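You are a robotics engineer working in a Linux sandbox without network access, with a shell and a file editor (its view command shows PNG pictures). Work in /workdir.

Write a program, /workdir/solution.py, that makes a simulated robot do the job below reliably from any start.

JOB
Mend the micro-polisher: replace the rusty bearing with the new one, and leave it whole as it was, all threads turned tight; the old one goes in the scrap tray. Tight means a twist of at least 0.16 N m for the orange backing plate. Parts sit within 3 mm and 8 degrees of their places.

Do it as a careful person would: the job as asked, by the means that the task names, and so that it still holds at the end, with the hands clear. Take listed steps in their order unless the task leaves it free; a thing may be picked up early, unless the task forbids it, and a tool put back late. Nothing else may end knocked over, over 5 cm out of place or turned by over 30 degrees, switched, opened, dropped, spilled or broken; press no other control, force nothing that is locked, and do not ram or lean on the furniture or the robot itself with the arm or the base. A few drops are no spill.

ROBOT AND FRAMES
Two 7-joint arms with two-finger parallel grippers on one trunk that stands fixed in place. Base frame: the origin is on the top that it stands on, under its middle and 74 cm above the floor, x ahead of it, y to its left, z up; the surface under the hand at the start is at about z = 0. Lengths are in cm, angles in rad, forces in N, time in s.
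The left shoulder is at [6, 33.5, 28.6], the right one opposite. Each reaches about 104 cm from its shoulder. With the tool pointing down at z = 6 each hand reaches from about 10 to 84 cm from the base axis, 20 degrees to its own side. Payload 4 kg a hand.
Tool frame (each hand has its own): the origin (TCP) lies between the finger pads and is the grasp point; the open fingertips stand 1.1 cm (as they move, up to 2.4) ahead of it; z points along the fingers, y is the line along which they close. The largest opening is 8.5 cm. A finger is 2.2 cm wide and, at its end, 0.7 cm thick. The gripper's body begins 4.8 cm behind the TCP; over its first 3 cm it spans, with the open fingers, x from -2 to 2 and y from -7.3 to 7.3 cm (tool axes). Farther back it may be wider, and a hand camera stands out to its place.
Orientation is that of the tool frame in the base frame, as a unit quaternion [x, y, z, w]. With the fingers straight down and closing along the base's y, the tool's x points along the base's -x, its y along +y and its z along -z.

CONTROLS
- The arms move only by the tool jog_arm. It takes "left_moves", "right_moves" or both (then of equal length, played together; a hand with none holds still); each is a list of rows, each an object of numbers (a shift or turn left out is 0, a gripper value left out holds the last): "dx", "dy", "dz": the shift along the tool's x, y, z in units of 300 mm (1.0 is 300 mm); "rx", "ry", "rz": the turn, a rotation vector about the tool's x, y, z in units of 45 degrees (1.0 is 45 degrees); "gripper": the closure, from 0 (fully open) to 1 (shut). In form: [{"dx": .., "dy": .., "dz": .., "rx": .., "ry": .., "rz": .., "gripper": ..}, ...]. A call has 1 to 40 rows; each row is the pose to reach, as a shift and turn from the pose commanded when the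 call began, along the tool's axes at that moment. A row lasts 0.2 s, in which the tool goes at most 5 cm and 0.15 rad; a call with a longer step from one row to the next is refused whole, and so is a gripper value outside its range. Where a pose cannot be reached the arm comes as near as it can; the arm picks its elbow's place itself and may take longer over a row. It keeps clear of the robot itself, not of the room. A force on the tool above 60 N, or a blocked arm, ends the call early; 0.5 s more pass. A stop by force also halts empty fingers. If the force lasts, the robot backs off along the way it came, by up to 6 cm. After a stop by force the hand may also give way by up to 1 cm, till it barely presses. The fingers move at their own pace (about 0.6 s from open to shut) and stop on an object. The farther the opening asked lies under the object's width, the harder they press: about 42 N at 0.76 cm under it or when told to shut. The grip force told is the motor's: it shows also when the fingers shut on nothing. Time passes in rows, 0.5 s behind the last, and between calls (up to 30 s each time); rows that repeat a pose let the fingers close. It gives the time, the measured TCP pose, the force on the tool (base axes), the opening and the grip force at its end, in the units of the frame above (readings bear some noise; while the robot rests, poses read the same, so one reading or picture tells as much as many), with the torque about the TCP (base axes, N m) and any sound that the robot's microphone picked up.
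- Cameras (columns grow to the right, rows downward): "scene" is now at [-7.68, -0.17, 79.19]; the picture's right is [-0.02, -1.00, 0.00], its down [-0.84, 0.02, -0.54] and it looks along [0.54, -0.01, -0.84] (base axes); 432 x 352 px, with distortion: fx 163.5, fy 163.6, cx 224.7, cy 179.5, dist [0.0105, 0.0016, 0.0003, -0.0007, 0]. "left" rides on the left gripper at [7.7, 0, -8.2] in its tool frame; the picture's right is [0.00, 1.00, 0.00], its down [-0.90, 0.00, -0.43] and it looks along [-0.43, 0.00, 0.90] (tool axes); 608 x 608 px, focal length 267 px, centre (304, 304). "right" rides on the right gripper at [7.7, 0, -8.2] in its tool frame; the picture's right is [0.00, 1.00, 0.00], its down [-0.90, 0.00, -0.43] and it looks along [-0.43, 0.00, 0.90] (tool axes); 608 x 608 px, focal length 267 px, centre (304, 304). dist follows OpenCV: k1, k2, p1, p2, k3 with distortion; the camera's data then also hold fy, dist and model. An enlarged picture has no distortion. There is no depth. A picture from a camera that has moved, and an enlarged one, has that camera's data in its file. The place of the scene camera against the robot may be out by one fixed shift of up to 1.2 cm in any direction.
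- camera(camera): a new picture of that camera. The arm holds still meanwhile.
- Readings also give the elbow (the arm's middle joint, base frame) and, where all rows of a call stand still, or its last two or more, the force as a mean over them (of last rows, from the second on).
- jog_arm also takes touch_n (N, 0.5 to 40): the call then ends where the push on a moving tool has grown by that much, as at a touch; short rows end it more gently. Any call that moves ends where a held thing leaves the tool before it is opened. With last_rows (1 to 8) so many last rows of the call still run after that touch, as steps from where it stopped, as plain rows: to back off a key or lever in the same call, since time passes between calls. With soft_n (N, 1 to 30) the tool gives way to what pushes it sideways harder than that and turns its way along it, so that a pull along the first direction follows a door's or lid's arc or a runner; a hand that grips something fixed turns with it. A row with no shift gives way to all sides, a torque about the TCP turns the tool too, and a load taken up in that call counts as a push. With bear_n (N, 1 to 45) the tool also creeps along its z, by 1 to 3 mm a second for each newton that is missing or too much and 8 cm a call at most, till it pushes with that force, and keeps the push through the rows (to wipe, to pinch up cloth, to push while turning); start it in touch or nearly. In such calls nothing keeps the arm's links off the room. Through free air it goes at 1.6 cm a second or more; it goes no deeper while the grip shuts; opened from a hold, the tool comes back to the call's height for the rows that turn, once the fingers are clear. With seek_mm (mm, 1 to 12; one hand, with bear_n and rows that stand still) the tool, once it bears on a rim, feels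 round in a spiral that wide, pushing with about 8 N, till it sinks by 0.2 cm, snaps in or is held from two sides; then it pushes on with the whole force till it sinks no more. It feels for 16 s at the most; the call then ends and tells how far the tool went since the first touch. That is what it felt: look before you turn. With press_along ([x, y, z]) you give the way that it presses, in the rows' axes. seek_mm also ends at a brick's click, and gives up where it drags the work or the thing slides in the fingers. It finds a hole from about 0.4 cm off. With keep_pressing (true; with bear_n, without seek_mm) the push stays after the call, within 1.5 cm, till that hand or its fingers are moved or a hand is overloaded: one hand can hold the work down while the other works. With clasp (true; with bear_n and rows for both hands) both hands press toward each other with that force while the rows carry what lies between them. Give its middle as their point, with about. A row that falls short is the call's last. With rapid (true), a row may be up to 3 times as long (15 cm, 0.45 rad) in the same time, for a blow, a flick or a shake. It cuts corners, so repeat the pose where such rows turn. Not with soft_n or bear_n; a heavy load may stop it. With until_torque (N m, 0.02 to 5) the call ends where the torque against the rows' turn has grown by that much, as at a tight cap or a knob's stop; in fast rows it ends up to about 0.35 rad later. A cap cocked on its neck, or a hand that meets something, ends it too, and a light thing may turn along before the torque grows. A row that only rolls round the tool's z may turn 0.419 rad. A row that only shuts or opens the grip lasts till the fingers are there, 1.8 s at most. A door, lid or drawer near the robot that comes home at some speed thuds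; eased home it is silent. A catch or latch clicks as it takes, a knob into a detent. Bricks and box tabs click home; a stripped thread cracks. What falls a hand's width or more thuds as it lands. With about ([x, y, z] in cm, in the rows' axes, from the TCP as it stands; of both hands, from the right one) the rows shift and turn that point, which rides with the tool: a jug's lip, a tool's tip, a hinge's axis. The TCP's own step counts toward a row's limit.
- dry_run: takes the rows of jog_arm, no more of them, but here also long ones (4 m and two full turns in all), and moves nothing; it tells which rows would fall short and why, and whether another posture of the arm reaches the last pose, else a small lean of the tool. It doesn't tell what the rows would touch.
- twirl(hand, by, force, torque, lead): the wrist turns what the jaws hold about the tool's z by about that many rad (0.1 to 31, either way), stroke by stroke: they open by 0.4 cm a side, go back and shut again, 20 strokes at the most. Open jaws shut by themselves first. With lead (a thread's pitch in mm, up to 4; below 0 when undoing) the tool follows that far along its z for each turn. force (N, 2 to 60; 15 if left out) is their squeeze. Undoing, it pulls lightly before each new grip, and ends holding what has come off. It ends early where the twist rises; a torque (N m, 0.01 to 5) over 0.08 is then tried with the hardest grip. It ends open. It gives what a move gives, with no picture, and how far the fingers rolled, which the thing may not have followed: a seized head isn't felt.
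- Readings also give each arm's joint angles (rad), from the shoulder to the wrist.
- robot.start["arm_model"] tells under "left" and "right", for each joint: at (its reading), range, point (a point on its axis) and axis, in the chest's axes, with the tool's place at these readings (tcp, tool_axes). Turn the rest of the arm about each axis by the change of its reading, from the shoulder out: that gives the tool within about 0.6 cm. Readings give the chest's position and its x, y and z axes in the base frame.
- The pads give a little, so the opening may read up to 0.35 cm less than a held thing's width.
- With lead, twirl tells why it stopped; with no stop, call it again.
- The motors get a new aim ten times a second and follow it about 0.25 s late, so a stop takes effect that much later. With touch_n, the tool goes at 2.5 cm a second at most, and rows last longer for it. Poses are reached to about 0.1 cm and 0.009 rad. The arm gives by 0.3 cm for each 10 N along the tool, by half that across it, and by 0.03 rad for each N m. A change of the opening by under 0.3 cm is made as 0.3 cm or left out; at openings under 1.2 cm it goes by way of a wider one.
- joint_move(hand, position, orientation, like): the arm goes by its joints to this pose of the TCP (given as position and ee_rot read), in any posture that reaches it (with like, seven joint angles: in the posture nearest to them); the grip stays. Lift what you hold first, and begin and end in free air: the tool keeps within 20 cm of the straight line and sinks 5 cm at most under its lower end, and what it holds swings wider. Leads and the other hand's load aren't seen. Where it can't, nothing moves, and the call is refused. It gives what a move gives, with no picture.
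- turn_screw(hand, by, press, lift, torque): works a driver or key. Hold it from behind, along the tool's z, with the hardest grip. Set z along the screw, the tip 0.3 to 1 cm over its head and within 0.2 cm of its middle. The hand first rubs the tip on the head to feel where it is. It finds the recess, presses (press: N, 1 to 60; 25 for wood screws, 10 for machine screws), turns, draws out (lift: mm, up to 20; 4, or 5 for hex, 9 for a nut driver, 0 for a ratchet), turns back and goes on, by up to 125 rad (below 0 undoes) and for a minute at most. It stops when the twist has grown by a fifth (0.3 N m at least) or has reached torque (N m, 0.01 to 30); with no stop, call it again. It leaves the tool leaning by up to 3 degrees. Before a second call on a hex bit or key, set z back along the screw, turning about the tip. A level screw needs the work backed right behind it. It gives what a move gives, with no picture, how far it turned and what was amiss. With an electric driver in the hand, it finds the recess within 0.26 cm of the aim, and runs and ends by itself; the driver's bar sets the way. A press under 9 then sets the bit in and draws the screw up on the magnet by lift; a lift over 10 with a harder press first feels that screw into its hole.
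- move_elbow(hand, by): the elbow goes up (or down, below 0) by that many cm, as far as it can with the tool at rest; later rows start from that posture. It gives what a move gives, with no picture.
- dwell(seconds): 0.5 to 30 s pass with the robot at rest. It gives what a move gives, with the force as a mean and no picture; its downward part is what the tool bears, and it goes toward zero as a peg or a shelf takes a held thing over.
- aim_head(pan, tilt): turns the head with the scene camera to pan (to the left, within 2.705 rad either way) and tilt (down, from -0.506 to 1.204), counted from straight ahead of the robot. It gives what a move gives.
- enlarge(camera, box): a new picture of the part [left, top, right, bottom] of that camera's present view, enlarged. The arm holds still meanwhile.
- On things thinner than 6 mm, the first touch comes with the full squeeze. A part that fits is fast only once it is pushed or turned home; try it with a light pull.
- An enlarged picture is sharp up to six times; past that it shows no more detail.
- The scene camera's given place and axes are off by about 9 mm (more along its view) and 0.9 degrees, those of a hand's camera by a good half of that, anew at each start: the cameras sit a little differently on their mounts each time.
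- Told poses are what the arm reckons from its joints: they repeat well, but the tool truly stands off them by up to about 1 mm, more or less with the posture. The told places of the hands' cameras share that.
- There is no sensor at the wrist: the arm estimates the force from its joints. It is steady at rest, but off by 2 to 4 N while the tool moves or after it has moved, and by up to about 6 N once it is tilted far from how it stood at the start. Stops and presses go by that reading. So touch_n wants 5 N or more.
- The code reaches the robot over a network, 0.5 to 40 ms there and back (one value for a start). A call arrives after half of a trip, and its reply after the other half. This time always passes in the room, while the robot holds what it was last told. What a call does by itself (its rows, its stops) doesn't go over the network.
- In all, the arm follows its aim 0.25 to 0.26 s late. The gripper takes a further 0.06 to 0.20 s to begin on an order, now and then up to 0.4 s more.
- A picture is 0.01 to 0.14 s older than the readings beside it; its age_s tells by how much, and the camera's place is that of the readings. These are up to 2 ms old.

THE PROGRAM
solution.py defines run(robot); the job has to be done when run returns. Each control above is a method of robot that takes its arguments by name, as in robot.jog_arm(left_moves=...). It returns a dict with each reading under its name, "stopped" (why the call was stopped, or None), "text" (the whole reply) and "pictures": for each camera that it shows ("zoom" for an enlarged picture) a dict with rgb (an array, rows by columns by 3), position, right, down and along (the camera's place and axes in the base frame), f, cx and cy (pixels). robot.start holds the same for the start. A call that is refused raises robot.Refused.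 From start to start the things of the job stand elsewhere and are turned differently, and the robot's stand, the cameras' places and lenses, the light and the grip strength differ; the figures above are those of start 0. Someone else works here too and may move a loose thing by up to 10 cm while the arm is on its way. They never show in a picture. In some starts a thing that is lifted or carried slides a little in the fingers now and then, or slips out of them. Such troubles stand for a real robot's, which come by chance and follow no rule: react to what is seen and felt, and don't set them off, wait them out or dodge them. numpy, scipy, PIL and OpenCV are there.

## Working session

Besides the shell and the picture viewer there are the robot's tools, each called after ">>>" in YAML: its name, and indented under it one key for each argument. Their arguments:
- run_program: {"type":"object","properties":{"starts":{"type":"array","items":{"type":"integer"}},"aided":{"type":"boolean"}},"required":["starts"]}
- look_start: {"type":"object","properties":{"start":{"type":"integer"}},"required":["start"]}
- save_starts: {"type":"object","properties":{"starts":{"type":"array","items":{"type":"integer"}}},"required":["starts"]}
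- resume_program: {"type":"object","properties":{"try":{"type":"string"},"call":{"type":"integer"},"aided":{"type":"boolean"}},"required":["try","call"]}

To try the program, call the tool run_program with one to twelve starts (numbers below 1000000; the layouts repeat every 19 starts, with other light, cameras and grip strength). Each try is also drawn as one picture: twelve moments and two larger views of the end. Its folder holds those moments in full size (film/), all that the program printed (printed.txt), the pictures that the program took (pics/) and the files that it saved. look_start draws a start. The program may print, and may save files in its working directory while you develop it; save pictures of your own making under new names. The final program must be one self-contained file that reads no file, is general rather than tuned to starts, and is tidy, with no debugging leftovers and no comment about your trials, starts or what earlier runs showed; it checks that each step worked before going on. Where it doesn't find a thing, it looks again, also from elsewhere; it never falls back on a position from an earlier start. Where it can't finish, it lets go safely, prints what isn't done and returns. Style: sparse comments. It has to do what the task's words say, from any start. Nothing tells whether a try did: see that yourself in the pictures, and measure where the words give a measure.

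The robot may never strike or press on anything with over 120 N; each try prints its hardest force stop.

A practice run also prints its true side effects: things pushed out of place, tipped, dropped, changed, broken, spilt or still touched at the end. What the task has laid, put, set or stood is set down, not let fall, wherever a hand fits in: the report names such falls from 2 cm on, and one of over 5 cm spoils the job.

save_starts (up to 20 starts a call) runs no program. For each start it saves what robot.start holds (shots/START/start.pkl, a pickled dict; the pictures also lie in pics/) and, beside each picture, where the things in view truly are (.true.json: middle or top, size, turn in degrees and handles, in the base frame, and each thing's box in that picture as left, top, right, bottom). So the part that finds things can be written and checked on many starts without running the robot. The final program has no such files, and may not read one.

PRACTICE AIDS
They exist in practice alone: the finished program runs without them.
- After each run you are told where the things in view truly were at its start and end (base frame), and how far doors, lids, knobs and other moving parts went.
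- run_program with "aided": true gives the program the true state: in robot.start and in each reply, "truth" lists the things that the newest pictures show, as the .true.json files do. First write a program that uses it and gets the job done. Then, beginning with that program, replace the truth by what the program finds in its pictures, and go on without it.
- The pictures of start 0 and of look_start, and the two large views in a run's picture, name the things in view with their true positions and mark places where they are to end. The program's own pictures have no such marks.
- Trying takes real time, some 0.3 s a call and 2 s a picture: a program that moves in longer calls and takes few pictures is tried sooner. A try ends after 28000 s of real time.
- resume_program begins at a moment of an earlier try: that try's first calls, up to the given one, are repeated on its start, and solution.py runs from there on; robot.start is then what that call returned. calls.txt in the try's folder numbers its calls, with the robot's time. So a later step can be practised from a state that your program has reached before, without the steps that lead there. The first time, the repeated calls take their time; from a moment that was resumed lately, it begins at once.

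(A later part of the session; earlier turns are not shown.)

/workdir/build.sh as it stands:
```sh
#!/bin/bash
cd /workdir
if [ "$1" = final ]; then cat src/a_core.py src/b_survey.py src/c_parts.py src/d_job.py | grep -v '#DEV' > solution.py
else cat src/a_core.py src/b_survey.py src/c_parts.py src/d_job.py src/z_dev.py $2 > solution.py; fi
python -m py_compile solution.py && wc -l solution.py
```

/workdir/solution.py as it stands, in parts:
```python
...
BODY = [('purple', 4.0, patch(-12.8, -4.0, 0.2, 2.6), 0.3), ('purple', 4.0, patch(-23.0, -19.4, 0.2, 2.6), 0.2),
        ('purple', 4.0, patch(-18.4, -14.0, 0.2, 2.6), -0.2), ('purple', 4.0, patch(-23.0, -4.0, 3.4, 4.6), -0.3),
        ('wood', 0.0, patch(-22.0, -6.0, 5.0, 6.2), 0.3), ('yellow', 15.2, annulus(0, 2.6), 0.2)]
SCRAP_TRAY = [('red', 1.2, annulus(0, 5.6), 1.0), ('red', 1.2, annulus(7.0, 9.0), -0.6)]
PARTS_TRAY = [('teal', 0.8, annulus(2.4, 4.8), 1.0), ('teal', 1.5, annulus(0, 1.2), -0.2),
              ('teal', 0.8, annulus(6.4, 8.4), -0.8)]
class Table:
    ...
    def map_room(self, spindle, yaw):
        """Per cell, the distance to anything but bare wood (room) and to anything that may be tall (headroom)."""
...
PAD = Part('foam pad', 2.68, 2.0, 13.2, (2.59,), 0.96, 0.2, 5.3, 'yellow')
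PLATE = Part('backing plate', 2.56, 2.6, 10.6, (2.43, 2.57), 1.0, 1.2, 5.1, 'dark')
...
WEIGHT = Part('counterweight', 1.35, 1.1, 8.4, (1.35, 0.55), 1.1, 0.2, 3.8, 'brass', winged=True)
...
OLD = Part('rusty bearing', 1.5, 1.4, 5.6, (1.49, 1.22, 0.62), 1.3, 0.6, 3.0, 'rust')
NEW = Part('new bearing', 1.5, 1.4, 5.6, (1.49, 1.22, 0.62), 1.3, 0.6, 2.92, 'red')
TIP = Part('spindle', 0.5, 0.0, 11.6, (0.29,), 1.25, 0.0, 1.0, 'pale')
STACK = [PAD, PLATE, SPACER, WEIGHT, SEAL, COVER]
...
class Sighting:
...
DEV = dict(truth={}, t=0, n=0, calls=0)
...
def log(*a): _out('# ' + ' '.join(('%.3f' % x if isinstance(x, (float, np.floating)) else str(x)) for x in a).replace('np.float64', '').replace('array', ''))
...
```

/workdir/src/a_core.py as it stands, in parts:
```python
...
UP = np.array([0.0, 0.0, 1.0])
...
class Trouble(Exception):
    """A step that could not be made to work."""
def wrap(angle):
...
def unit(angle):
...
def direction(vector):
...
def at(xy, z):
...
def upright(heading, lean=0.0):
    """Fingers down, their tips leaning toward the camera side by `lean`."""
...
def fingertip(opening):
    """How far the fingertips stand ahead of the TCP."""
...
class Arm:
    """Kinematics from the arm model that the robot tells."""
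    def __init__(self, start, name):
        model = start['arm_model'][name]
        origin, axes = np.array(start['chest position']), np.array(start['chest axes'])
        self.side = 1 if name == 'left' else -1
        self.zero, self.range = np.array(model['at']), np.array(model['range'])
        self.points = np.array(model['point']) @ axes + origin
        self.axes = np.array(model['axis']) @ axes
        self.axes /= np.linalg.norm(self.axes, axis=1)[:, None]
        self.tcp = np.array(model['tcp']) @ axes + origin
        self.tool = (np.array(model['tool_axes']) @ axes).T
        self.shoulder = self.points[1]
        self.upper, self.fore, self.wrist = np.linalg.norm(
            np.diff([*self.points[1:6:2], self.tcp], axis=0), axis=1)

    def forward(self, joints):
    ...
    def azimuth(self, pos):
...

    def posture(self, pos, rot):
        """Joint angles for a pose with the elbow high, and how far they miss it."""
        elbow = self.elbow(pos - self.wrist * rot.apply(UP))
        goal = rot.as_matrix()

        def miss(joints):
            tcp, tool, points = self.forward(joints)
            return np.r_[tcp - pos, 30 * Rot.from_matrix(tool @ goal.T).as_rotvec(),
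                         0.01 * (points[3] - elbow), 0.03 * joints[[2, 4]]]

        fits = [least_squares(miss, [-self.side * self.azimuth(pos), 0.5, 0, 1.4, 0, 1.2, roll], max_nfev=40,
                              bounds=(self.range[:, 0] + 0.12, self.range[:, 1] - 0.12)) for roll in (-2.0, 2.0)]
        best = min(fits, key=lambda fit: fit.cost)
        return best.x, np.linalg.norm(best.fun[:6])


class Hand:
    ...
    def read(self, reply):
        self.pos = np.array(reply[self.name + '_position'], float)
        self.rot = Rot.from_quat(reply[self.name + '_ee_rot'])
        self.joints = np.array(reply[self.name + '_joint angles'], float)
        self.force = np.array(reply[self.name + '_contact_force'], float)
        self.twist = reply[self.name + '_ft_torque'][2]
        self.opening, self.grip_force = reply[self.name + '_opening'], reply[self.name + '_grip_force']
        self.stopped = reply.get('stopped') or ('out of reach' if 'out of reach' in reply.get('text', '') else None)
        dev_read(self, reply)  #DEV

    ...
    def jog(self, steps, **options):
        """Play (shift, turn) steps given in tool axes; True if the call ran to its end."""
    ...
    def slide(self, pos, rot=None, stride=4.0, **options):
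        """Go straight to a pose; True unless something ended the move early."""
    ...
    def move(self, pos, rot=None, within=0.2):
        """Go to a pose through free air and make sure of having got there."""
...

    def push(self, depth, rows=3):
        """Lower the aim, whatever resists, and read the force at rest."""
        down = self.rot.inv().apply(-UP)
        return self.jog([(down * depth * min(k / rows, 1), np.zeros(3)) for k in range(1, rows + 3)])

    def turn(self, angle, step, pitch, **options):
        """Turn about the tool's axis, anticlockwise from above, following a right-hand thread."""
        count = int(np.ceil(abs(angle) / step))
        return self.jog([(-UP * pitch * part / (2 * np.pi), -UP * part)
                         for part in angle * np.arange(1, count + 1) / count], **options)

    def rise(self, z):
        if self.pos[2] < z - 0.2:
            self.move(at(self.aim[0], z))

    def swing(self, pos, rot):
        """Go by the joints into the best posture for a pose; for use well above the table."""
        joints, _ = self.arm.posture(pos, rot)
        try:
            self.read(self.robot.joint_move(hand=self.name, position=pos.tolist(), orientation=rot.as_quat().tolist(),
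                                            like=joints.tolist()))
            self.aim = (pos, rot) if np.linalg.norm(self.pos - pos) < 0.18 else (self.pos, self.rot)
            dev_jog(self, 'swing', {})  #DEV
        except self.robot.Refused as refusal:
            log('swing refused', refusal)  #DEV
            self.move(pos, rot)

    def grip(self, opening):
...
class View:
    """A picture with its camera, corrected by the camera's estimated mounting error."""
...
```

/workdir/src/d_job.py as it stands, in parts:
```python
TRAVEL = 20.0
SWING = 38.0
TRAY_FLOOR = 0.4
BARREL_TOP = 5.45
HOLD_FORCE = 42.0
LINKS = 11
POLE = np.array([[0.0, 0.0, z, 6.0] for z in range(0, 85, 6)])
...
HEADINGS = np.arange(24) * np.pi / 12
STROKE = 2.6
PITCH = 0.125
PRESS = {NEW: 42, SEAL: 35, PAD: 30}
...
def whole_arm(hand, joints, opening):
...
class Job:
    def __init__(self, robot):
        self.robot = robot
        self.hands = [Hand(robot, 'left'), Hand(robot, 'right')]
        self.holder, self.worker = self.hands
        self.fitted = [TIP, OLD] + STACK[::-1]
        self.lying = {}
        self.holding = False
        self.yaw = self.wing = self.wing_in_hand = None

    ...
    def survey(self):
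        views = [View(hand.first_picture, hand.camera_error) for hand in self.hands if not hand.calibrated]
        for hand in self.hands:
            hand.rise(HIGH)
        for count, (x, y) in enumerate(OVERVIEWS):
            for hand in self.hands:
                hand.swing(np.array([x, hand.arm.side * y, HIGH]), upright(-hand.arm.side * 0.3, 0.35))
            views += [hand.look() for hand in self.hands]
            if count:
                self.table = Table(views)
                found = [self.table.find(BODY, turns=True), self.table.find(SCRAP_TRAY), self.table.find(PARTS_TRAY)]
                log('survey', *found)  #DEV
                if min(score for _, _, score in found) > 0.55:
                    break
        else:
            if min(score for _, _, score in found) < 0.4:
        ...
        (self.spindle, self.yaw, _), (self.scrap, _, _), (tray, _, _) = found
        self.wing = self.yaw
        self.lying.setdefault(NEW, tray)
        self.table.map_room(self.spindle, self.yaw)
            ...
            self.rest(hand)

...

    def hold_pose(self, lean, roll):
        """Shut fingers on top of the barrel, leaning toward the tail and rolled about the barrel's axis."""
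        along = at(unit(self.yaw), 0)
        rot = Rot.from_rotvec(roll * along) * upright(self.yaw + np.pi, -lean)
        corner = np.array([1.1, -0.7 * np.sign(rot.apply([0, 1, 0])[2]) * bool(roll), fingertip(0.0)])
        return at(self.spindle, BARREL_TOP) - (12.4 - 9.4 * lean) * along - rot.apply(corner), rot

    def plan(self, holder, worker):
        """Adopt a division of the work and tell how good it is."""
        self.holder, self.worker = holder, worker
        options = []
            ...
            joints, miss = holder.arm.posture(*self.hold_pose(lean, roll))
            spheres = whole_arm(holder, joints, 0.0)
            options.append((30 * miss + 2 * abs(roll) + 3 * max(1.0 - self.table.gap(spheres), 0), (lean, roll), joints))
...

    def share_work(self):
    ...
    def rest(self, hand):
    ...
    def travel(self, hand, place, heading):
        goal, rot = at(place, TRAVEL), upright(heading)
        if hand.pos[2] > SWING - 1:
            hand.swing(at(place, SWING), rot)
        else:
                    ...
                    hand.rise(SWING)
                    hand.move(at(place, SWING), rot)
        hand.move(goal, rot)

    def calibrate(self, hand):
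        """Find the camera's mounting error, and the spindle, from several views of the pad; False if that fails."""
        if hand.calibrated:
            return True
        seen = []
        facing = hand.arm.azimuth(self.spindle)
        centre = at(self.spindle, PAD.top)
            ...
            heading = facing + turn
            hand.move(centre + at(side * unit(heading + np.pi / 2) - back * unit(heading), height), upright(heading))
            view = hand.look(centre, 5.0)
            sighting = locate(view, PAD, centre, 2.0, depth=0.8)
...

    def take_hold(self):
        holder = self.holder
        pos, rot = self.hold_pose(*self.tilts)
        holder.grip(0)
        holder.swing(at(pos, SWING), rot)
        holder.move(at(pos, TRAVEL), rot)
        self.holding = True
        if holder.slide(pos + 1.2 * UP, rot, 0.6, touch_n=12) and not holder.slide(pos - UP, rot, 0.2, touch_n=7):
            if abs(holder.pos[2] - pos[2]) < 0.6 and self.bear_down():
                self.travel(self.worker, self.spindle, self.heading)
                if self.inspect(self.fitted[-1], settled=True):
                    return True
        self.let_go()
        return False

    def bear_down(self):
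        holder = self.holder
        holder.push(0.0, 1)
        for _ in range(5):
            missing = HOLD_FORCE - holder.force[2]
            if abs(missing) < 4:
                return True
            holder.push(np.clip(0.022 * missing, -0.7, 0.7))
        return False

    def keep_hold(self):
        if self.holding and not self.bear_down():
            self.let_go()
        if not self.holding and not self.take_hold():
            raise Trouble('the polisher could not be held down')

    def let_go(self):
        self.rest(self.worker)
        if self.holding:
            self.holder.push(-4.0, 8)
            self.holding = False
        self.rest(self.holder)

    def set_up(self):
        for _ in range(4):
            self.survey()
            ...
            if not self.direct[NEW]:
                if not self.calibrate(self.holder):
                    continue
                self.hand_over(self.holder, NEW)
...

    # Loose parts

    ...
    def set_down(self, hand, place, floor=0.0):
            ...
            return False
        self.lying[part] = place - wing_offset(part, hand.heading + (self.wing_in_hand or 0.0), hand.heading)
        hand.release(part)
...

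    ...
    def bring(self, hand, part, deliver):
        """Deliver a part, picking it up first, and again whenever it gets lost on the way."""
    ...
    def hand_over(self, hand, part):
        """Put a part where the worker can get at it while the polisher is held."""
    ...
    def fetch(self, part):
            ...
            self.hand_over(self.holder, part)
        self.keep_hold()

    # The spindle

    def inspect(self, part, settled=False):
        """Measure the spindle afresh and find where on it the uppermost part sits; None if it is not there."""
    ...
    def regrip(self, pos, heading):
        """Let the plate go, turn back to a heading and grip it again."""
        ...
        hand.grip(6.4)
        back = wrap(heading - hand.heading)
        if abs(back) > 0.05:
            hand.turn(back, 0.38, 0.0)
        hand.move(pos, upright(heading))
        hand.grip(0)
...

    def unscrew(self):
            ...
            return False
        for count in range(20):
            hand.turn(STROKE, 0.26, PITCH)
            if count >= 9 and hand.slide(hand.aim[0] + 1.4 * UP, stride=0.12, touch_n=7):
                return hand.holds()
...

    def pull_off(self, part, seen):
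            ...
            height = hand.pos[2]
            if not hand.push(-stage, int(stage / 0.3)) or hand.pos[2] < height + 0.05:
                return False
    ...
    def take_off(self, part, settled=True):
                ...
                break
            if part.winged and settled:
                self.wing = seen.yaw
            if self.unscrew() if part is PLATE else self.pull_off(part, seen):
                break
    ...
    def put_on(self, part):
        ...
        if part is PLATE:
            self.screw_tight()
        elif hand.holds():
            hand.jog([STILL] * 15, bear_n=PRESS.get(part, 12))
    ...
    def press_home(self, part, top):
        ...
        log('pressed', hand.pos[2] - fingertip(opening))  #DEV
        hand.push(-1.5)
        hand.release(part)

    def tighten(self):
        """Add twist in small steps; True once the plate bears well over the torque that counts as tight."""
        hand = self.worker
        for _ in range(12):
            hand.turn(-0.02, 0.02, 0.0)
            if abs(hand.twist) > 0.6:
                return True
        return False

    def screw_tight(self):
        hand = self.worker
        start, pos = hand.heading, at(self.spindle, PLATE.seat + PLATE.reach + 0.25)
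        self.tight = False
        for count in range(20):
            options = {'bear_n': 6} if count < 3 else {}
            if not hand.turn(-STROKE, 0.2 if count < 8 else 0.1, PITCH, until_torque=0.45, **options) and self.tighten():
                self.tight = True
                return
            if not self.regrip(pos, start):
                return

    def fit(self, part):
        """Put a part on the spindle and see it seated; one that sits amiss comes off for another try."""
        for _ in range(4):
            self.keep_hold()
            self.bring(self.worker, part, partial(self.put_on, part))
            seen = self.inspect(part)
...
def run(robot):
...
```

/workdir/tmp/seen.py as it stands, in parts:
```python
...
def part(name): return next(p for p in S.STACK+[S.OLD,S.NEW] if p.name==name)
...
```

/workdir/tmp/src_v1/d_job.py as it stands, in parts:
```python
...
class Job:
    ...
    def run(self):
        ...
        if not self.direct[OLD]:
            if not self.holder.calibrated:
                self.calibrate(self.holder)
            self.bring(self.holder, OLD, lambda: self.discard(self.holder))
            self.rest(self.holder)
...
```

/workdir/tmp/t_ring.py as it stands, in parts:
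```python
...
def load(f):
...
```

```bash
cd /workdir
python - <<'E'
s=open('src/a_core.py').read()
a=s.index("    def push(self"); b=s.index("    def turn(self")
s=s[:a]+'''    def push(self, shift, rows=3):
        """Shift the aim, whatever resists, and read the force at rest."""
        shift = self.rot.inv().apply(shift)
        return self.jog([(shift * min(k / rows, 1), np.zeros(3)) for k in range(1, rows + 3)])

'''+s[b:]
open('src/a_core.py','w').write(s)

s=open('src/d_job.py').read()
def rep(a,b,n=1):
    global s
    assert s.count(a)>=1,a
    s=s.replace(a,b)
rep("BARREL_TOP = 5.45\nHOLD_FORCE = 42.0\n","BARREL_RADIUS = 2.6\nSTRADDLE = 2.4\n")
rep("STROKE = 2.6","STROKE = 2.2")
a=s.index("    def hold_pose("); b=s.index("    def plan(")
s=s[:a]+'''    def hold_pose(self, lean, roll):
        """Fingertips astride the barrel's top, leaning toward the tail and rolled about the barrel's axis."""
        along = at(unit(self.yaw), 0)
        rolled = Rot.from_rotvec(roll * along)
        rot = rolled * upright(self.yaw + np.pi, -lean)
        axis = at(self.spindle, BARREL_RADIUS) - (12.4 - 9.4 * lean) * along
        touch = axis + rolled.apply(UP) * np.sqrt(BARREL_RADIUS ** 2 - STRADDLE ** 2 / 4)
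        return touch - rot.apply([1.1, 0, fingertip(STRADDLE)]), rot

'''+s[b:]
rep("whole_arm(holder, joints, 0.0)","whole_arm(holder, joints, STRADDLE)")
a=s.index("    def take_hold("); b=s.index("    # Loose parts")
s=s[:a]+'''    def take_hold(self):
        """Set the holder's fingertips on the barrel; False unless the polisher is where it was seen."""
        holder = self.holder
        pos, rot = self.hold_pose(*self.tilts)
        holder.grip(STRADDLE)
        holder.swing(at(pos, SWING), rot)
        holder.move(at(pos, TRAVEL), rot)
        self.holding = True
        if holder.slide(pos + 1.4 * UP, rot, 0.6, touch_n=12) and not holder.slide(pos - UP, rot, 0.2, touch_n=7):
            if abs(holder.pos[2] - pos[2]) < 0.7 and self.bear_down(25) and self.find_spindle():
                return True
        self.let_go()
        return False

    def bear_down(self, force):
        """Have the holder press straight down; False if it is not on the barrel."""
        holder = self.holder
        level = self.hold_pose(*self.tilts)[0][2]
        holder.push(np.zeros(3), 1)
        for _ in range(6):
            excess = holder.force - force * UP
            if abs(excess).max() < 5 or abs(holder.pos[2] - level) > 0.8:
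                break
            holder.push(np.clip(excess * [0.018, 0.018, 0.033], -1.0, 1.0))
        return holder.force[2] > force - 8 and abs(holder.pos[2] - level) < 0.8

    def find_spindle(self):
        self.travel(self.worker, self.spindle, self.heading)
        return self.inspect(self.fitted[-1], settled=True) is not None

    def keep_hold(self, force):
        for _ in range(3):
            if self.holding and self.bear_down(force):
                return
            self.let_go()
            self.survey()
            self.plan(self.holder, self.worker)
            found = self.find_spindle()
            self.rest(self.worker)
            if found:
                self.take_hold()
        raise Trouble('the polisher could not be held down')

    def let_go(self):
        self.rest(self.worker)
        if self.holding:
            self.holder.push(4.0 * UP, 8)
            self.holding = False
        self.rest(self.holder)

    def set_up(self):
        for _ in range(4):
            self.survey()
            self.share_work()
            if not self.calibrate(self.worker):
                continue
            if not self.direct[NEW]:
                if not (self.holder.calibrated or self.calibrate(self.holder)):
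                    continue
                self.hand_over(self.holder, NEW)
            if self.take_hold():
                return
        raise Trouble('the polisher could not be held down')

'''+s[b:]
rep('''        if hand.calibrated:
            return True
        seen = []
''','''        seen = []
''')
rep("        self.wing = self.yaw\n","")
rep("self.yaw = self.wing = self.wing_in_hand = None","self.wing_in_hand = 0.0\n        self.tight = True")
rep("(self.wing_in_hand or 0.0)","self.wing_in_hand")
rep("""            if part.winged and settled:
                self.wing = seen.yaw
""","""            if part.winged and settled and abs(wrap(seen.yaw - self.yaw)) < 0.07:
                self.yaw = seen.yaw
""")
import re
s=re.sub(r"self\.wing\b","self.yaw",s)
rep("""            self.rest(self.worker)
            self.hand_over(self.holder, part)
        self.keep_hold()
""","""            self.rest(self.worker)
            self.hand_over(self.holder, part)
        self.keep_hold(LIGHT)
""")
rep("""            self.keep_hold()
            self.travel(hand, self.spindle, self.heading)
""","""            self.keep_hold(FIRM if part in PRESS or part in (OLD, PLATE) else LIGHT)
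            self.travel(hand, self.spindle, self.heading)
""")
rep("""            self.keep_hold()
            self.bring(self.worker""","""            self.bring(self.worker""")
rep("self.bear_down(25)","self.bear_down(LIGHT)")
rep("STRADDLE = 2.4\n","STRADDLE = 2.4\nLIGHT, FIRM = 20.0, 42.0\n")
rep("""        back = wrap(heading - hand.heading)
        if abs(back) > 0.05:
            hand.turn(back, 0.38, 0.0)
""","")
rep("hand.turn(STROKE, 0.26, PITCH)","hand.turn(STROKE, 0.15, PITCH)")
rep("""        for count in range(20):
            hand.turn(STROKE, 0.15, PITCH)
            if count >= 9""","""        for count in range(24):
            hand.turn(STROKE, 0.15, PITCH)
            if count >= 11""")
rep("hand.push(-stage, int(stage / 0.3))","hand.push(stage * UP, int(stage / 0.3))")
rep("hand.push(-1.5)","hand.push(1.5 * UP)")
a=s.index("    def tighten("); b=s.index("    def fit(")
s=s[:a]+'''    def tighten(self):
        """Add twist in small steps; True once the plate bears well over the torque that counts as tight."""
        hand = self.worker
        if self.bear_down(FIRM):
            for _ in range(12):
                hand.turn(-0.02, 0.02, 0.0)
                if abs(hand.twist) > 0.6:
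                    return True
        return False

    def screw_tight(self):
        hand = self.worker
        start, pos = hand.heading, at(self.spindle, PLATE.seat + PLATE.reach + 0.25)
        self.bear_down(FIRM)
        for count in range(24):
            options = {'bear_n': 6} if count < 3 else {}
            if not hand.turn(-STROKE, 0.15 if count < 9 else 0.1, PITCH, until_torque=0.45, **options) and self.tighten():
                return True
            if not self.regrip(pos, start):
                break
        return False

'''+s[b:]
rep("            self.screw_tight()\n","            self.tight = self.screw_tight()\n")
rep("""            self.calibrate(self.holder)
            self.bring(self.holder, OLD""","""            if not self.holder.calibrated:
                self.calibrate(self.holder)
            self.bring(self.holder, OLD""")
open('src/d_job.py','w').write(s)
E
./build.sh dev
cat > tmp/mock.py <<'E'
"""Kinematic mock: python tmp/mock.py LAYOUT SEED [p_move p_slip]"""
import sys,pickle,glob,os,json,time
os.chdir('/workdir'); LAY,SEED=int(sys.argv[1]),int(sys.argv[2]); PM,PS=map(float,(sys.argv[3:5] or (0,0)))
exec(open('solution.py').read())
LOG=open(f'tmp/mock_{LAY}_{SEED}.log','w'); _out=lambda s:LOG.write(s+'\n')
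def dev_seen(tag,view,part,seen): log(tag,part.name,seen)
rng=np.random.default_rng(SEED)
PICS,_=pickle.load(open(glob.glob(f'runs/01[56]_start{LAY}/survey.pkl')[0],'rb'))
TB=Table([View(p,np.zeros(6)) for p in PICS]); RealTable=Table
SP,YAW,_=TB.find(BODY,True); SC=TB.find(SCRAP_TRAY)[0]; TR=TB.find(PARTS_TRAY)[0]; SP=SP+rng.normal(0,.2,2)
W={p:dict(pos=at(SP,p.seat),yaw=YAW) for p in STACK+[OLD,TIP]}; W[NEW]=dict(pos=at(TR,.4),yaw=0.)
ST=dict(turns=25.,hits=[])
def on(p): return np.linalg.norm(W[p]['pos'][:2]-SP)<.3
def floor(p,xy):
    if np.linalg.norm(xy-SP)<.3:
        if p is PLATE: return 11.07-.47*ST['turns']/25
        return p.seat
    if np.linalg.norm(xy-SP)<p.radius: return 11.6
    return .4 if min(abs(xy-SC).max(),abs(xy-TR).max())<4.5 else 0.
class Robot:
    class Refused(Exception): pass
    def __init__(s):
        s.start=pickle.load(open(f'shots/{LAY}/start.pkl','rb')); s.t=0; s.h={}
        for n in('left','right'):
            p=np.array(s.start[n+'_position'],float)
            s.h[n]=dict(aim=p,pos=p.copy(),rot=Rot.from_quat(s.start[n+'_ee_rot']),op=8.5,held=None,F=np.zeros(3),T=0,arm=Arm(s.start,n),j=None)
    def reply(s,stopped=None,**k):
        r=dict(time=s.t,stopped=stopped,text='',**k)
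        for n,h in s.h.items():
            if h['j'] is None: h['j'],miss=h['arm'].posture(h['pos'],h['rot']); miss>.6 and ST['hits'].append(('reach',n,h['pos'].round(1),round(miss,1)))
            r.update({n+'_position':h['pos'].copy(),n+'_ee_rot':h['rot'].as_quat(),n+'_joint angles':h['j'],n+'_contact_force':h['F'],n+'_ft_torque':[0,0,h['T']],n+'_opening':h['op'],n+'_grip_force':30. if h['held'] else 0.,n+'_elbow':h['arm'].forward(h['j'])[2][3]})
        return r
    def settle(s,h):
        pos=h['aim'].copy(); low=-9; p=h['held']; d=pos[:2]-SP; u=d@unit(YAW); v=d@unit(YAW+np.pi/2)
        if p:
            xy=pos[:2]+h['off'][:2]
            if on(p) and W[p]['pos'][2]<11.5 and p is not PAD: xy=SP
            low=floor(p,xy)-h['off'][2]
        elif -14<u<-4 and abs(v)<2.5: low=DEV['job'].hold_pose(*DEV['job'].tilts)[0][2]
        elif np.linalg.norm(d)<2.5:
            tops=[W[q]['pos'][2]+q.height for q in W if on(q) and q is not TIP and q.width>h['op']]
            low=max(tops+[6.05])+fingertip(h['op'])
        h['F']=UP*26*max(low-pos[2],0); pos[2]=max(pos[2],low)
        if p is PLATE and on(p) and ST['turns']>0 and pos[2]>low+.2: h['F']=-UP*26*(pos[2]-low-.2); pos[2]=low+.2
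        h['pos']=pos
        if p: W[p]['pos']=at(xy,pos[2]+h['off'][2]); W[p]['yaw']=direction(h['rot'].apply([1,0,0]))+h['dy']
    def drop(s,h,scatter=0):
        p=h['held']; xy=W[p]['pos'][:2]+rng.normal(0,scatter,2); z=floor(p,xy)
        if z==11.6: xy=SP+7*unit(YAW+rng.normal()); z=floor(p,xy)
        if W[p]['pos'][2]-z>1 and not scatter: ST['hits'].append(('fall',p.name))
        W[p]['pos']=at(xy,z); h['held']=None
    def jog_arm(s,left_moves=None,right_moves=None,touch_n=None,bear_n=None,until_torque=None,seek_mm=None,**k):
        h=s.h['left' if left_moves else 'right']; rows=left_moves or right_moves; assert 1<=len(rows)<=40
        a,r=h['aim'].copy(),h['rot']; stop=None; h['j']=None; s.t+=.5
        for row in rows:
            s.t+=.2
            na=a+r.apply([30*row.get(c,0) for c in('dx','dy','dz')]); nr=r*Rot.from_rotvec([np.pi/4*row.get(c,0) for c in('rx','ry','rz')])
            if np.linalg.norm(na-h['aim'])>5 or (h['rot'].inv()*nr).magnitude()>.1501: raise s.Refused('step too long %s'%((h['rot'].inv()*nr).magnitude()))
            turn=wrap(direction(nr.apply([1,0,0]))-direction(h['rot'].apply([1,0,0]))); down=na[2]<h['aim'][2]; h['aim'],h['rot']=na,nr
            if h['held'] is PLATE and on(PLATE) and W[PLATE]['pos'][2]<11.3:
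                ST['turns']=max(ST['turns']-turn,0); h['T']=20*max(ST['turns']-25,0)
                if until_torque and h['T']>until_torque: ST['turns']=25; h['T']=0; stop='torque'; break
            if 'gripper' in row:
                o=8.5*(1-row['gripper']); p=h['held']
                if p and o>p.width+.1: s.drop(h); ST['turns']=min(ST['turns'],25); h['T']=0
                elif not p and o<h['op']:
                    z=h['pos'][2]-fingertip(h['op'])
                    for q in sorted(W,key=lambda q:-W[q]['pos'][2]):
                        if q is not TIP and np.linalg.norm(W[q]['pos'][:2]-h['pos'][:2])<1.2 and z<W[q]['pos'][2]+q.height and o<q.width<h['op']:
                            h['held']=q; h['off']=W[q]['pos']-h['pos']; h['dy']=W[q]['yaw']-direction(nr.apply([1,0,0])); h['loc']=nr.inv().apply(h['off']); break
                h['op']=h['held'].width if h['held'] else o
            if h['held']: h['off']=nr.apply(h['loc'])
            if seek_mm and h['held']: h['aim'][:2]=SP-h['off'][:2]; a[:2]=h['aim'][:2]
            if bear_n: h['aim']=h['aim']-9*UP; s.settle(h); h['aim']=h['pos'].copy()
            s.settle(h)
            if touch_n and abs(h['F'][2])>touch_n:
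                for g in s.h.values(): g['aim']=g['pos'].copy(); g['F']=np.zeros(3)
                stop='TOUCH'; break
            if abs(h['F'][2])>60: ST['hits'].append(('force',h['pos'].round(1))); h['aim']=h['pos'].copy(); stop='force'; break
            if h['held'] and W[h['held']]['pos'][2]>3 and not on(h['held']) and rng.random()<PS/10:
                log('MOCK slip',h['held'].name); s.drop(h,3); h['op']=0; stop='the held thing left the tool'; break
            if down and not h['held'] and 5<h['pos'][2]<6.5:
                for q in W:
                    if np.linalg.norm(W[q]['pos'][:2]-h['pos'][:2])<1.2 and W[q]['pos'][2]<1 and rng.random()<PM/3:
                        for _ in range(50):
                            xy=W[q]['pos'][:2]+10*unit(rng.uniform(0,7)); d=xy-SP
                            if TB.read(TB.room,xy[None])[0]>3 and not(-27<d@unit(YAW)<7 and abs(d@unit(YAW+np.pi/2))<6): log('MOCK move',q.name); W[q]['pos']=at(xy,floor(q,xy)); break
        return s.reply(stop)
    def joint_move(s,hand,position,orientation,like):
        h=s.h[hand]; h['aim']=np.array(position); h['rot']=Rot.from_quat(orientation); h['j']=None; s.settle(h); s.t+=3
        return s.reply()
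R=Robot()
def look(self,point=None,radius=0):
    DEV['calls']+=1; p=dict(self.first_picture); p['position']=self.pos+self.rot.apply(self.mount[0]); p['right'],p['down'],p['along']=self.rot.apply(self.mount[1]); return View(p,self.camera_error)
Hand.look=look
def locate(view,part,guess,reach,depth=0.,yaw=0.,turn=0.,tilt=0.,step=.1,favour=None):
    top=W[part]['pos']+part.height*UP; ray=top-view.pos; hit=view.pos+ray*(guess[2]-view.pos[2])/ray[2]
    if abs(hit-guess).max()<reach+.1 and abs(top[2]-guess[2])<depth+.5: return Sighting((top if depth else hit)+at(rng.normal(0,.03,2),0),W[part]['yaw'] if part.winged else yaw,0.,.6)
    return Sighting(guess+at(rng.uniform(-reach,reach,2),0),yaw,0.,rng.uniform(.1,.32 if reach>5 else .25))
colour_favour=lambda *a:None
def sample(self,image,points,outside=0.):
    return np.array([float(min(abs(q[:2]-SC).max(),abs(q[:2]-TR).max())<5) for q in points[0]]) if image is True or np.ndim(image)==0 else RealSample(self,image,points,outside)
RealSample=View.sample; View.sample=sample
class MT:
    def find(self,t): return SC,0.,.8
Table=lambda views:TB if len(views)>1 else MT()
TB.map_room(SP,YAW); FOUND={id(t):TB.find(t,t is BODY) for t in(BODY,SCRAP_TRAY,PARTS_TRAY)}; TB.find=lambda t,turns=False:FOUND[id(t)]
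colour_masks=lambda v,w:dict(teal=1,red=0)
run(R)
ok=all(np.linalg.norm(W[p]['pos']-at(SP,p.seat))<.3 for p in STACK+[NEW]) and abs(W[OLD]['pos'][:2]-SC).max()<4 and abs(wrap(W[WEIGHT]['yaw']-YAW))<.1
LOG.close(); L=open(LOG.name).read()
print(LAY,SEED,'OK' if ok else 'FAIL','t %.0f calls %d'%(R.t,DEV['calls']),'moves',L.count('MOCK move'),'slips',L.count('MOCK slip'),ST['hits'][:4])
E
time python tmp/mock.py 1 0 2>&1 | tail -20
```

```text
1258 solution.py
1 0 OK t 733 calls 482 moves 0 slips 0 [('reach', 'left', array([67.2,  7.5, 38. ]), np.float64(3.4)), ('reach', 'left', array([67.2,  7.5, 38. ]), np.float64(3.4))]
real	0m35.504s
user	0m35.452s
sys	0m0.107s
```

```bash
cd /workdir; python - <<'E'
s=open('src/a_core.py').read()
def rep(a,b):
    global s
    assert s.count(a)>=1,a
    s=s.replace(a,b)
rep('''    def posture(self, pos, rot):''','''    def within_reach(self, pos, rot):
        """The nearest place to `pos` that leaves the elbow a little bent."""
        way = pos - self.wrist * rot.apply(UP) - self.shoulder
        return pos - way * max(1 - (self.upper + self.fore - 2.0) / np.linalg.norm(way), 0)

    def posture(self, pos, rot):''')
rep("self.move(at(self.aim[0], z))","self.move(self.arm.within_reach(at(self.aim[0], z), self.rot))")
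rep("        joints, _ = self.arm.posture(pos, rot)\n","        pos = self.arm.within_reach(pos, rot)\n        joints, _ = self.arm.posture(pos, rot)\n")
open('src/a_core.py','w').write(s)
s=open('src/d_job.py').read()
rep("if hand.pos[2] > SWING - 1:","if hand.pos[2] > TRAVEL + 5:")
rep("hand.move(at(place, SWING), rot)","hand.swing(at(place, SWING), rot)")
rep("""            hand.move(centre + at(side * unit(heading + np.pi / 2) - back * unit(heading), height), upright(heading))
""","""            pos = centre + at(side * unit(heading + np.pi / 2) - back * unit(heading), height)
            hand.move(hand.arm.within_reach(pos, upright(heading)), upright(heading))
""")
open('src/d_job.py','w').write(s)
E
./build.sh dev; time (for l in 0 1 2 3 8 10 11 12 16 17 18 14; do echo $l; done | OMP_NUM_THREADS=1 xargs -P2 -I{} sh -c 'python tmp/mock.py {} 1 0.3 0.05 2>&1 | tail -3 | cut -c1-260')
```

```text
1265 solution.py
1 1 OK t 818 calls 558 moves 5 slips 0 []
0 1 OK t 1123 calls 783 moves 6 slips 1 [('reach', 'left', array([66.4, -6.4, 20. ]), np.float64(1.5)), ('reach', 'right', array([63.1,  9.9, 20. ]), np.float64(1.0)), ('reach', 'right', array([63.1,  9.8, 20. ]), np.float64(1.0)), ('reach', 'right', array([63
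Stopped: the scrap tray was not found within reach. Not done: leave the rusty bearing in the scrap tray, hands clear.
2 1 FAIL t 795 calls 537 moves 2 slips 2 []
3 1 OK t 920 calls 617 moves 1 slips 0 []
    elif -14<u<-4 and abs(v)<2.5: low=DEV['job'].hold_pose(*DEV['job'].tilts)[0][2]
                                                            ^^^^^^^^^^^^^^^^
AttributeError: 'Job' object has no attribute 'tilts'
8 1 OK t 879 calls 594 moves 0 slips 2 [('reach', 'right', array([63.1,  9.5, 20. ]), np.float64(0.9)), ('reach', 'right', array([63.1,  9.5, 20. ]), np.float64(0.9))]
12 1 OK t 718 calls 476 moves 2 slips 0 []
Stopped: the scrap tray was not found within reach. Not done: leave the rusty bearing in the scrap tray, hands clear.
11 1 FAIL t 958 calls 649 moves 4 slips 0 []
16 1 OK t 805 calls 541 moves 1 slips 3 []
Stopped: the rusty bearing could not be brought to its place. Not done: leave the rusty bearing in the scrap tray, hands clear.
17 1 OK t 1120 calls 789 moves 9 slips 1 []
Stopped: the dust seal could not be brought to its place. Not done: fit the dust seal; fit the counterweight; fit the spacer; fit the backing plate; fit the foam pad; leave the rusty bearing in the scrap tray, hands clear.
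18 1 FAIL t 628 calls 449 moves 5 slips 0 []
Stopped: the new bearing could not be brought to its place. Not done: fit the new bearing; fit the bearing cover; fit the dust seal; fit the counterweight; fit the spacer; fit the backing plate; fit the foam pad; leave the rusty bearing in the scrap tray, hand
14 1 FAIL t 475 calls 334 moves 4 slips 0 [('reach', 'right', array([ 77.6, -20.9,  20. ]), np.float64(1.8)), ('reach', 'right', array([ 77.6, -21. ,  20. ]), np.float64(1.8))]
real	5m5.583s
user	9m57.432s
sys	0m1.478s
```

```bash
cd /workdir; for l in 2 11 17 18 14; do echo "== $l"; grep "^#" tmp/mock_${l}_1.log | grep -v "^# cal\|mark\|rests\|press\|touches\|offset\|held\|plan" | awk '/TROUBLE/{exit} {print}' | tail -14 | cut -c1-130; grep -h "^# plan" tmp/mock_${l}_1.log | tail -1 | sed 's/\[[-0-9. ]*\] flaw/flaw/'; grep "^# survey" tmp/mock_${l}_1.log | tail -1 | cut -c1-170; done
```

```text
== 2
# inspect spacer [38.77  0.9  10.52] yaw -128.1 tilt 0.0 sc 0.60
# === fit the backing plate
# sight backing plate [29.07 -6.96  2.6 ] yaw 0.0 tilt 0.0 sc 0.60
# MOCK move backing plate
# sight backing plate [27.7 -5.6  2.6] yaw 0.0 tilt 0.0 sc 0.13
# search backing plate [ 34.43 -15.42   2.6 ] yaw 0.0 tilt 0.0 sc 0.60
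# sight backing plate [ 34.48 -15.38   2.6 ] yaw 0.0 tilt 0.0 sc 0.60
# inspect backing plate [38.85  0.95 13.41] yaw -128.1 tilt 0.0 sc 0.60
# === fit the foam pad
# sight foam pad [43.97 -8.97  2.  ] yaw 0.0 tilt 0.0 sc 0.60
# inspect foam pad [38.84  0.99 15.18] yaw -128.1 tilt 0.0 sc 0.60
# inspect foam pad [38.85  1.   15.14] yaw -128.1 tilt 0.0 sc 0.60
# === leave the rusty bearing in the scrap tray, hands clear
# sight rusty bearing [30.98 12.93  1.4 ] yaw 0.0 tilt 0.0 sc 0.60
# plan left holds (0.45, 0.0) flaw 0.00 room 11.2 cost 119 [True, False] heading -0.666
# survey (([38.71,  0.74]), (-2.2361853071795865), np.float32(0.842739)) (([ 11.5 , -10.25]), 0.0, np.float32(0.86172104)) (([18.35,  6.5 ]), 0.0, np.float32(0.8626426))
== 11
# MOCK move spacer
# sight spacer [49.03 37.18  1.  ] yaw 0.0 tilt 0.0 sc 0.16
# search spacer [38.84 30.57  1.  ] yaw 0.0 tilt 0.0 sc 0.60
# sight spacer [38.87 30.6   1.  ] yaw 0.0 tilt 0.0 sc 0.60
# inspect spacer [28.61 11.79 10.52] yaw 158.1 tilt 0.0 sc 0.60
# === fit the backing plate
# sight backing plate [28.08  0.97  2.6 ] yaw 0.0 tilt 0.0 sc 0.60
# inspect backing plate [28.67 11.79 13.23] yaw 158.1 tilt 0.0 sc 0.60
# === fit the foam pad
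# sight foam pad [37.97 24.99  2.  ] yaw 0.0 tilt 0.0 sc 0.60
# inspect foam pad [28.64 11.77 15.25] yaw 158.1 tilt 0.0 sc 0.60
# inspect foam pad [28.65 11.77 15.14] yaw 158.1 tilt 0.0 sc 0.60
# === leave the rusty bearing in the scrap tray, hands clear
# sight rusty bearing [23.01 -3.99  1.4 ] yaw 0.0 tilt 0.0 sc 0.60
# plan right holds (0.45, 0.0) flaw 0.00 room 6.6 cost 203 [True, False] heading -1.953
# survey (([28.6 , 11.63]), (2.76), np.float32(0.8770145)) (([ 11.65, -10.5 ]), 0.0, np.float32(0.90750456)) (([13.9 ,  5.35]), 0.0, np.float32(0.9363978))
== 17
# inspect backing plate [44.98  4.32 13.21] yaw 45.1 tilt 0.0 sc 0.60
# inspect backing plate [44.94  4.3  13.24] yaw 45.1 tilt 0.0 sc 0.60
# sight foam pad [ 49.02 -10.02   2.  ] yaw 0.0 tilt 0.0 sc 0.60
# inspect foam pad [44.99  4.38 15.33] yaw 45.1 tilt 0.0 sc 0.60
# inspect foam pad [44.98  4.37 15.29] yaw 45.1 tilt 0.0 sc 0.60
# === leave the rusty bearing in the scrap tray, hands clear
# search rusty bearing [66.34 11.02  1.4 ] yaw 0.0 tilt 0.0 sc 0.60
# search rusty bearing [66.37 11.01  1.4 ] yaw 0.0 tilt 0.0 sc 0.60
# detour 0.917
# search rusty bearing [36.37 12.42  1.4 ] yaw 0.0 tilt 0.0 sc 0.15
# search rusty bearing [43.71  9.32  1.4 ] yaw 0.0 tilt 0.0 sc 0.20
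# search rusty bearing [ 63.12 -11.55   1.4 ] yaw 0.0 tilt 0.0 sc 0.30
# sight rusty bearing [ 64.81 -12.5    1.4 ] yaw 0.0 tilt 0.0 sc 0.15
# search rusty bearing [60.3   5.61  1.4 ] yaw 0.0 tilt 0.0 sc 0.17
# plan right holds (0.45, 0.0) flaw 0.00 room 11.1 cost 139 [True, False] heading -0.513
# survey (([44.93,  4.2 ]), (0.7869999999999999), np.float32(0.788872)) (([66.4, 10.9]), 0.0, np.float32(0.8983364)) (([63.1 , -2.35]), 0.0, np.float32(0.96711123))
== 18
# search dust seal [ 5.27 17.82  0.9 ] yaw 0.0 tilt 0.0 sc 0.60
# search dust seal [ 5.26 17.89  0.9 ] yaw 0.0 tilt 0.0 sc 0.60
# search dust seal [12.01 -3.83  0.9 ] yaw 0.0 tilt 0.0 sc 0.12
# search dust seal [ 8.37 -6.6   0.9 ] yaw 0.0 tilt 0.0 sc 0.12
# search dust seal [31.07 18.9   0.9 ] yaw 0.0 tilt 0.0 sc 0.13
# search dust seal [23.04 19.54  0.9 ] yaw 0.0 tilt 0.0 sc 0.21
# search dust seal [14.53 29.55  0.9 ] yaw 0.0 tilt 0.0 sc 0.29
# search dust seal [19.14 31.36  0.9 ] yaw 0.0 tilt 0.0 sc 0.30
# detour -2.377
# search dust seal [ 5.31 17.86  0.9 ] yaw 0.0 tilt 0.0 sc 0.60
# search dust seal [ 5.2  17.87  0.9 ] yaw 0.0 tilt 0.0 sc 0.60
# detour 0.805
# search dust seal [28.83 14.35  0.9 ] yaw 0.0 tilt 0.0 sc 0.30
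# search dust seal [35.68 17.34  0.9 ] yaw 0.0 tilt 0.0 sc 0.26
# plan left holds (0.3, -0.5) flaw 1.01 room 8.7 cost 124 [False, True] heading 0.422
# survey (([26.6 , 12.09]), (-1.1481853071795864), np.float32(0.6996058)) (([ 32.35, -24.  ]), 0.0, np.float32(0.92755634)) (([ 18.25, -15.85]), 0.0, np.float32(0.9182297
== 14
# search new bearing [ 78.7  -21.31   1.4 ] yaw 0.0 tilt 0.0 sc 0.60
# search new bearing [ 60.3  -20.16   1.4 ] yaw 0.0 tilt 0.0 sc 0.11
# search new bearing [ 44.79 -29.87   1.4 ] yaw 0.0 tilt 0.0 sc 0.13
# search new bearing [ 79.11 -61.71   1.4 ] yaw 0.0 tilt 0.0 sc 0.18
# search new bearing [ 55.05 -45.14   1.4 ] yaw 0.0 tilt 0.0 sc 0.11
# sight new bearing [ 72.82 -32.25   1.4 ] yaw 0.0 tilt 0.0 sc 0.14
# search new bearing [ 60.66 -27.53   1.4 ] yaw 0.0 tilt 0.0 sc 0.26
# search new bearing [ 56.6 -28.    1.4] yaw 0.0 tilt 0.0 sc 0.28
# search new bearing [ 78.71 -21.34   1.4 ] yaw 0.0 tilt 0.0 sc 0.60
# search new bearing [ 78.71 -21.29   1.4 ] yaw 0.0 tilt 0.0 sc 0.60
# search new bearing [ 56.28 -21.79   1.4 ] yaw 0.0 tilt 0.0 sc 0.21
# search new bearing [ 57.5  -29.82   1.4 ] yaw 0.0 tilt 0.0 sc 0.27
# search new bearing [ 60.75 -38.06   1.4 ] yaw 0.0 tilt 0.0 sc 0.21
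# search new bearing [ 61.43 -57.25   1.4 ] yaw 0.0 tilt 0.0 sc 0.21
# plan left holds (0.45, 0.0) flaw 0.01 room 11.8 cost 115 [True, False] heading 0.488
# survey (([ 46.29, -13.92]), (-1.0821853071795857), np.float32(0.87739795)) (([67.85,  8.4 ]), 0.0, np.float32(0.9128275)) (([64.25, -7.25]), 0.0, np.float32(0.93902665)
```

```bash
cd /workdir; cat > tmp/x_reach.py <<'E'
def run(robot):
    j = Job(robot); DEV['job'] = j
    for h in j.hands: j.rest(h)
    L, R = j.hands
    for h, p in ((R, (11.65, -10.5)), (L, (11.65, -10.5)), (L, (13.9, 5.35)), (R, (8, 14)), (R, (76, -22))):
        p = np.array(p); rot = upright(h.arm.azimuth(p))
        log('goal', h.name, p, 'span', np.linalg.norm(at(p, 3.2 + h.arm.wrist) - h.arm.shoulder), h.arm.wrist, h.arm.upper, h.arm.fore)
        try:
            h.swing(at(p, SWING), rot)
            for z in (20, 6):
                h.slide(at(p, z), rot); log(DEV['r']['text'][:330].replace('\n', ' ') if h.stopped else '', h.joints)
            d = robot.dry_run(**{h.name + '_moves': [{'dz': 0.05}, {'dz': 0.1}]}); log(d['text'][:400].replace('\n', ' '))
            if p[0] < 12: h.look()
            j.rest(h)
        except Exception as e: log('EXC', e)
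E
./build.sh dev tmp/x_reach.py
```

```text
1280 solution.py
```

>>> run_program:
  starts: [11]
  aided: true

```text
start 11: the program ran to its end; ended at 92 s after 43 calls; force stops 0; side effects: none; picture: runs/019_start11/film.png
truly, at the start (base frame, cm): micro-polisher middle [38.0, 8.1, 5.8], turned 158.0 degrees; new bearing middle [13.9, 5.3, 1.1], turned 161.0 degrees; bearing cover middle [28.9, 11.7, 6.8], turned 158.0 degrees; blue dust seal middle [28.9, 11.7, 8.0], turned 158.0 degrees; brass counterweight middle [28.4, 11.8, 9.0], turned 158.0 degrees; white spacer middle [28.9, 11.7, 10.0], turned 158.0 degrees; orange backing plate middle [28.9, 11.7, 11.9], turned 158.0 degrees; yellow foam pad middle [28.9, 11.7, 14.2], turned 158.0 degrees; scrap tray top [12.3, -10.4, 0.4], turned -162.0 degrees; polisher leaflet middle [43.0, -29.2, 13.3], turned -179.0 degrees; scrap tray middle [12.3, -10.4, 1.2], turned -162.0 degrees
truly, at the end (base frame, cm): micro-polisher middle [38.0, 8.1, 5.8], turned 158.0 degrees; new bearing middle [13.9, 5.3, 1.1], turned 161.0 degrees; bearing cover middle [28.9, 11.7, 6.8], turned 158.0 degrees; brass counterweight middle [28.4, 11.8, 9.0], turned 158.0 degrees; orange backing plate middle [28.9, 11.7, 11.9], turned 158.0 degrees; yellow foam pad middle [28.9, 11.7, 14.2], turned 158.0 degrees; scrap tray top [12.3, -10.4, 0.4], turned -162.0 degrees; garage door section middle [28.9, -57.6, 42.7], turned to -0.0 degrees (shut 0.0, open 95.0)
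truly, parts that move: garage door section turns from 0 (shut) to 95 (open) degrees: -0 at the start, -0 to -0 on the way, -0 at the end
```

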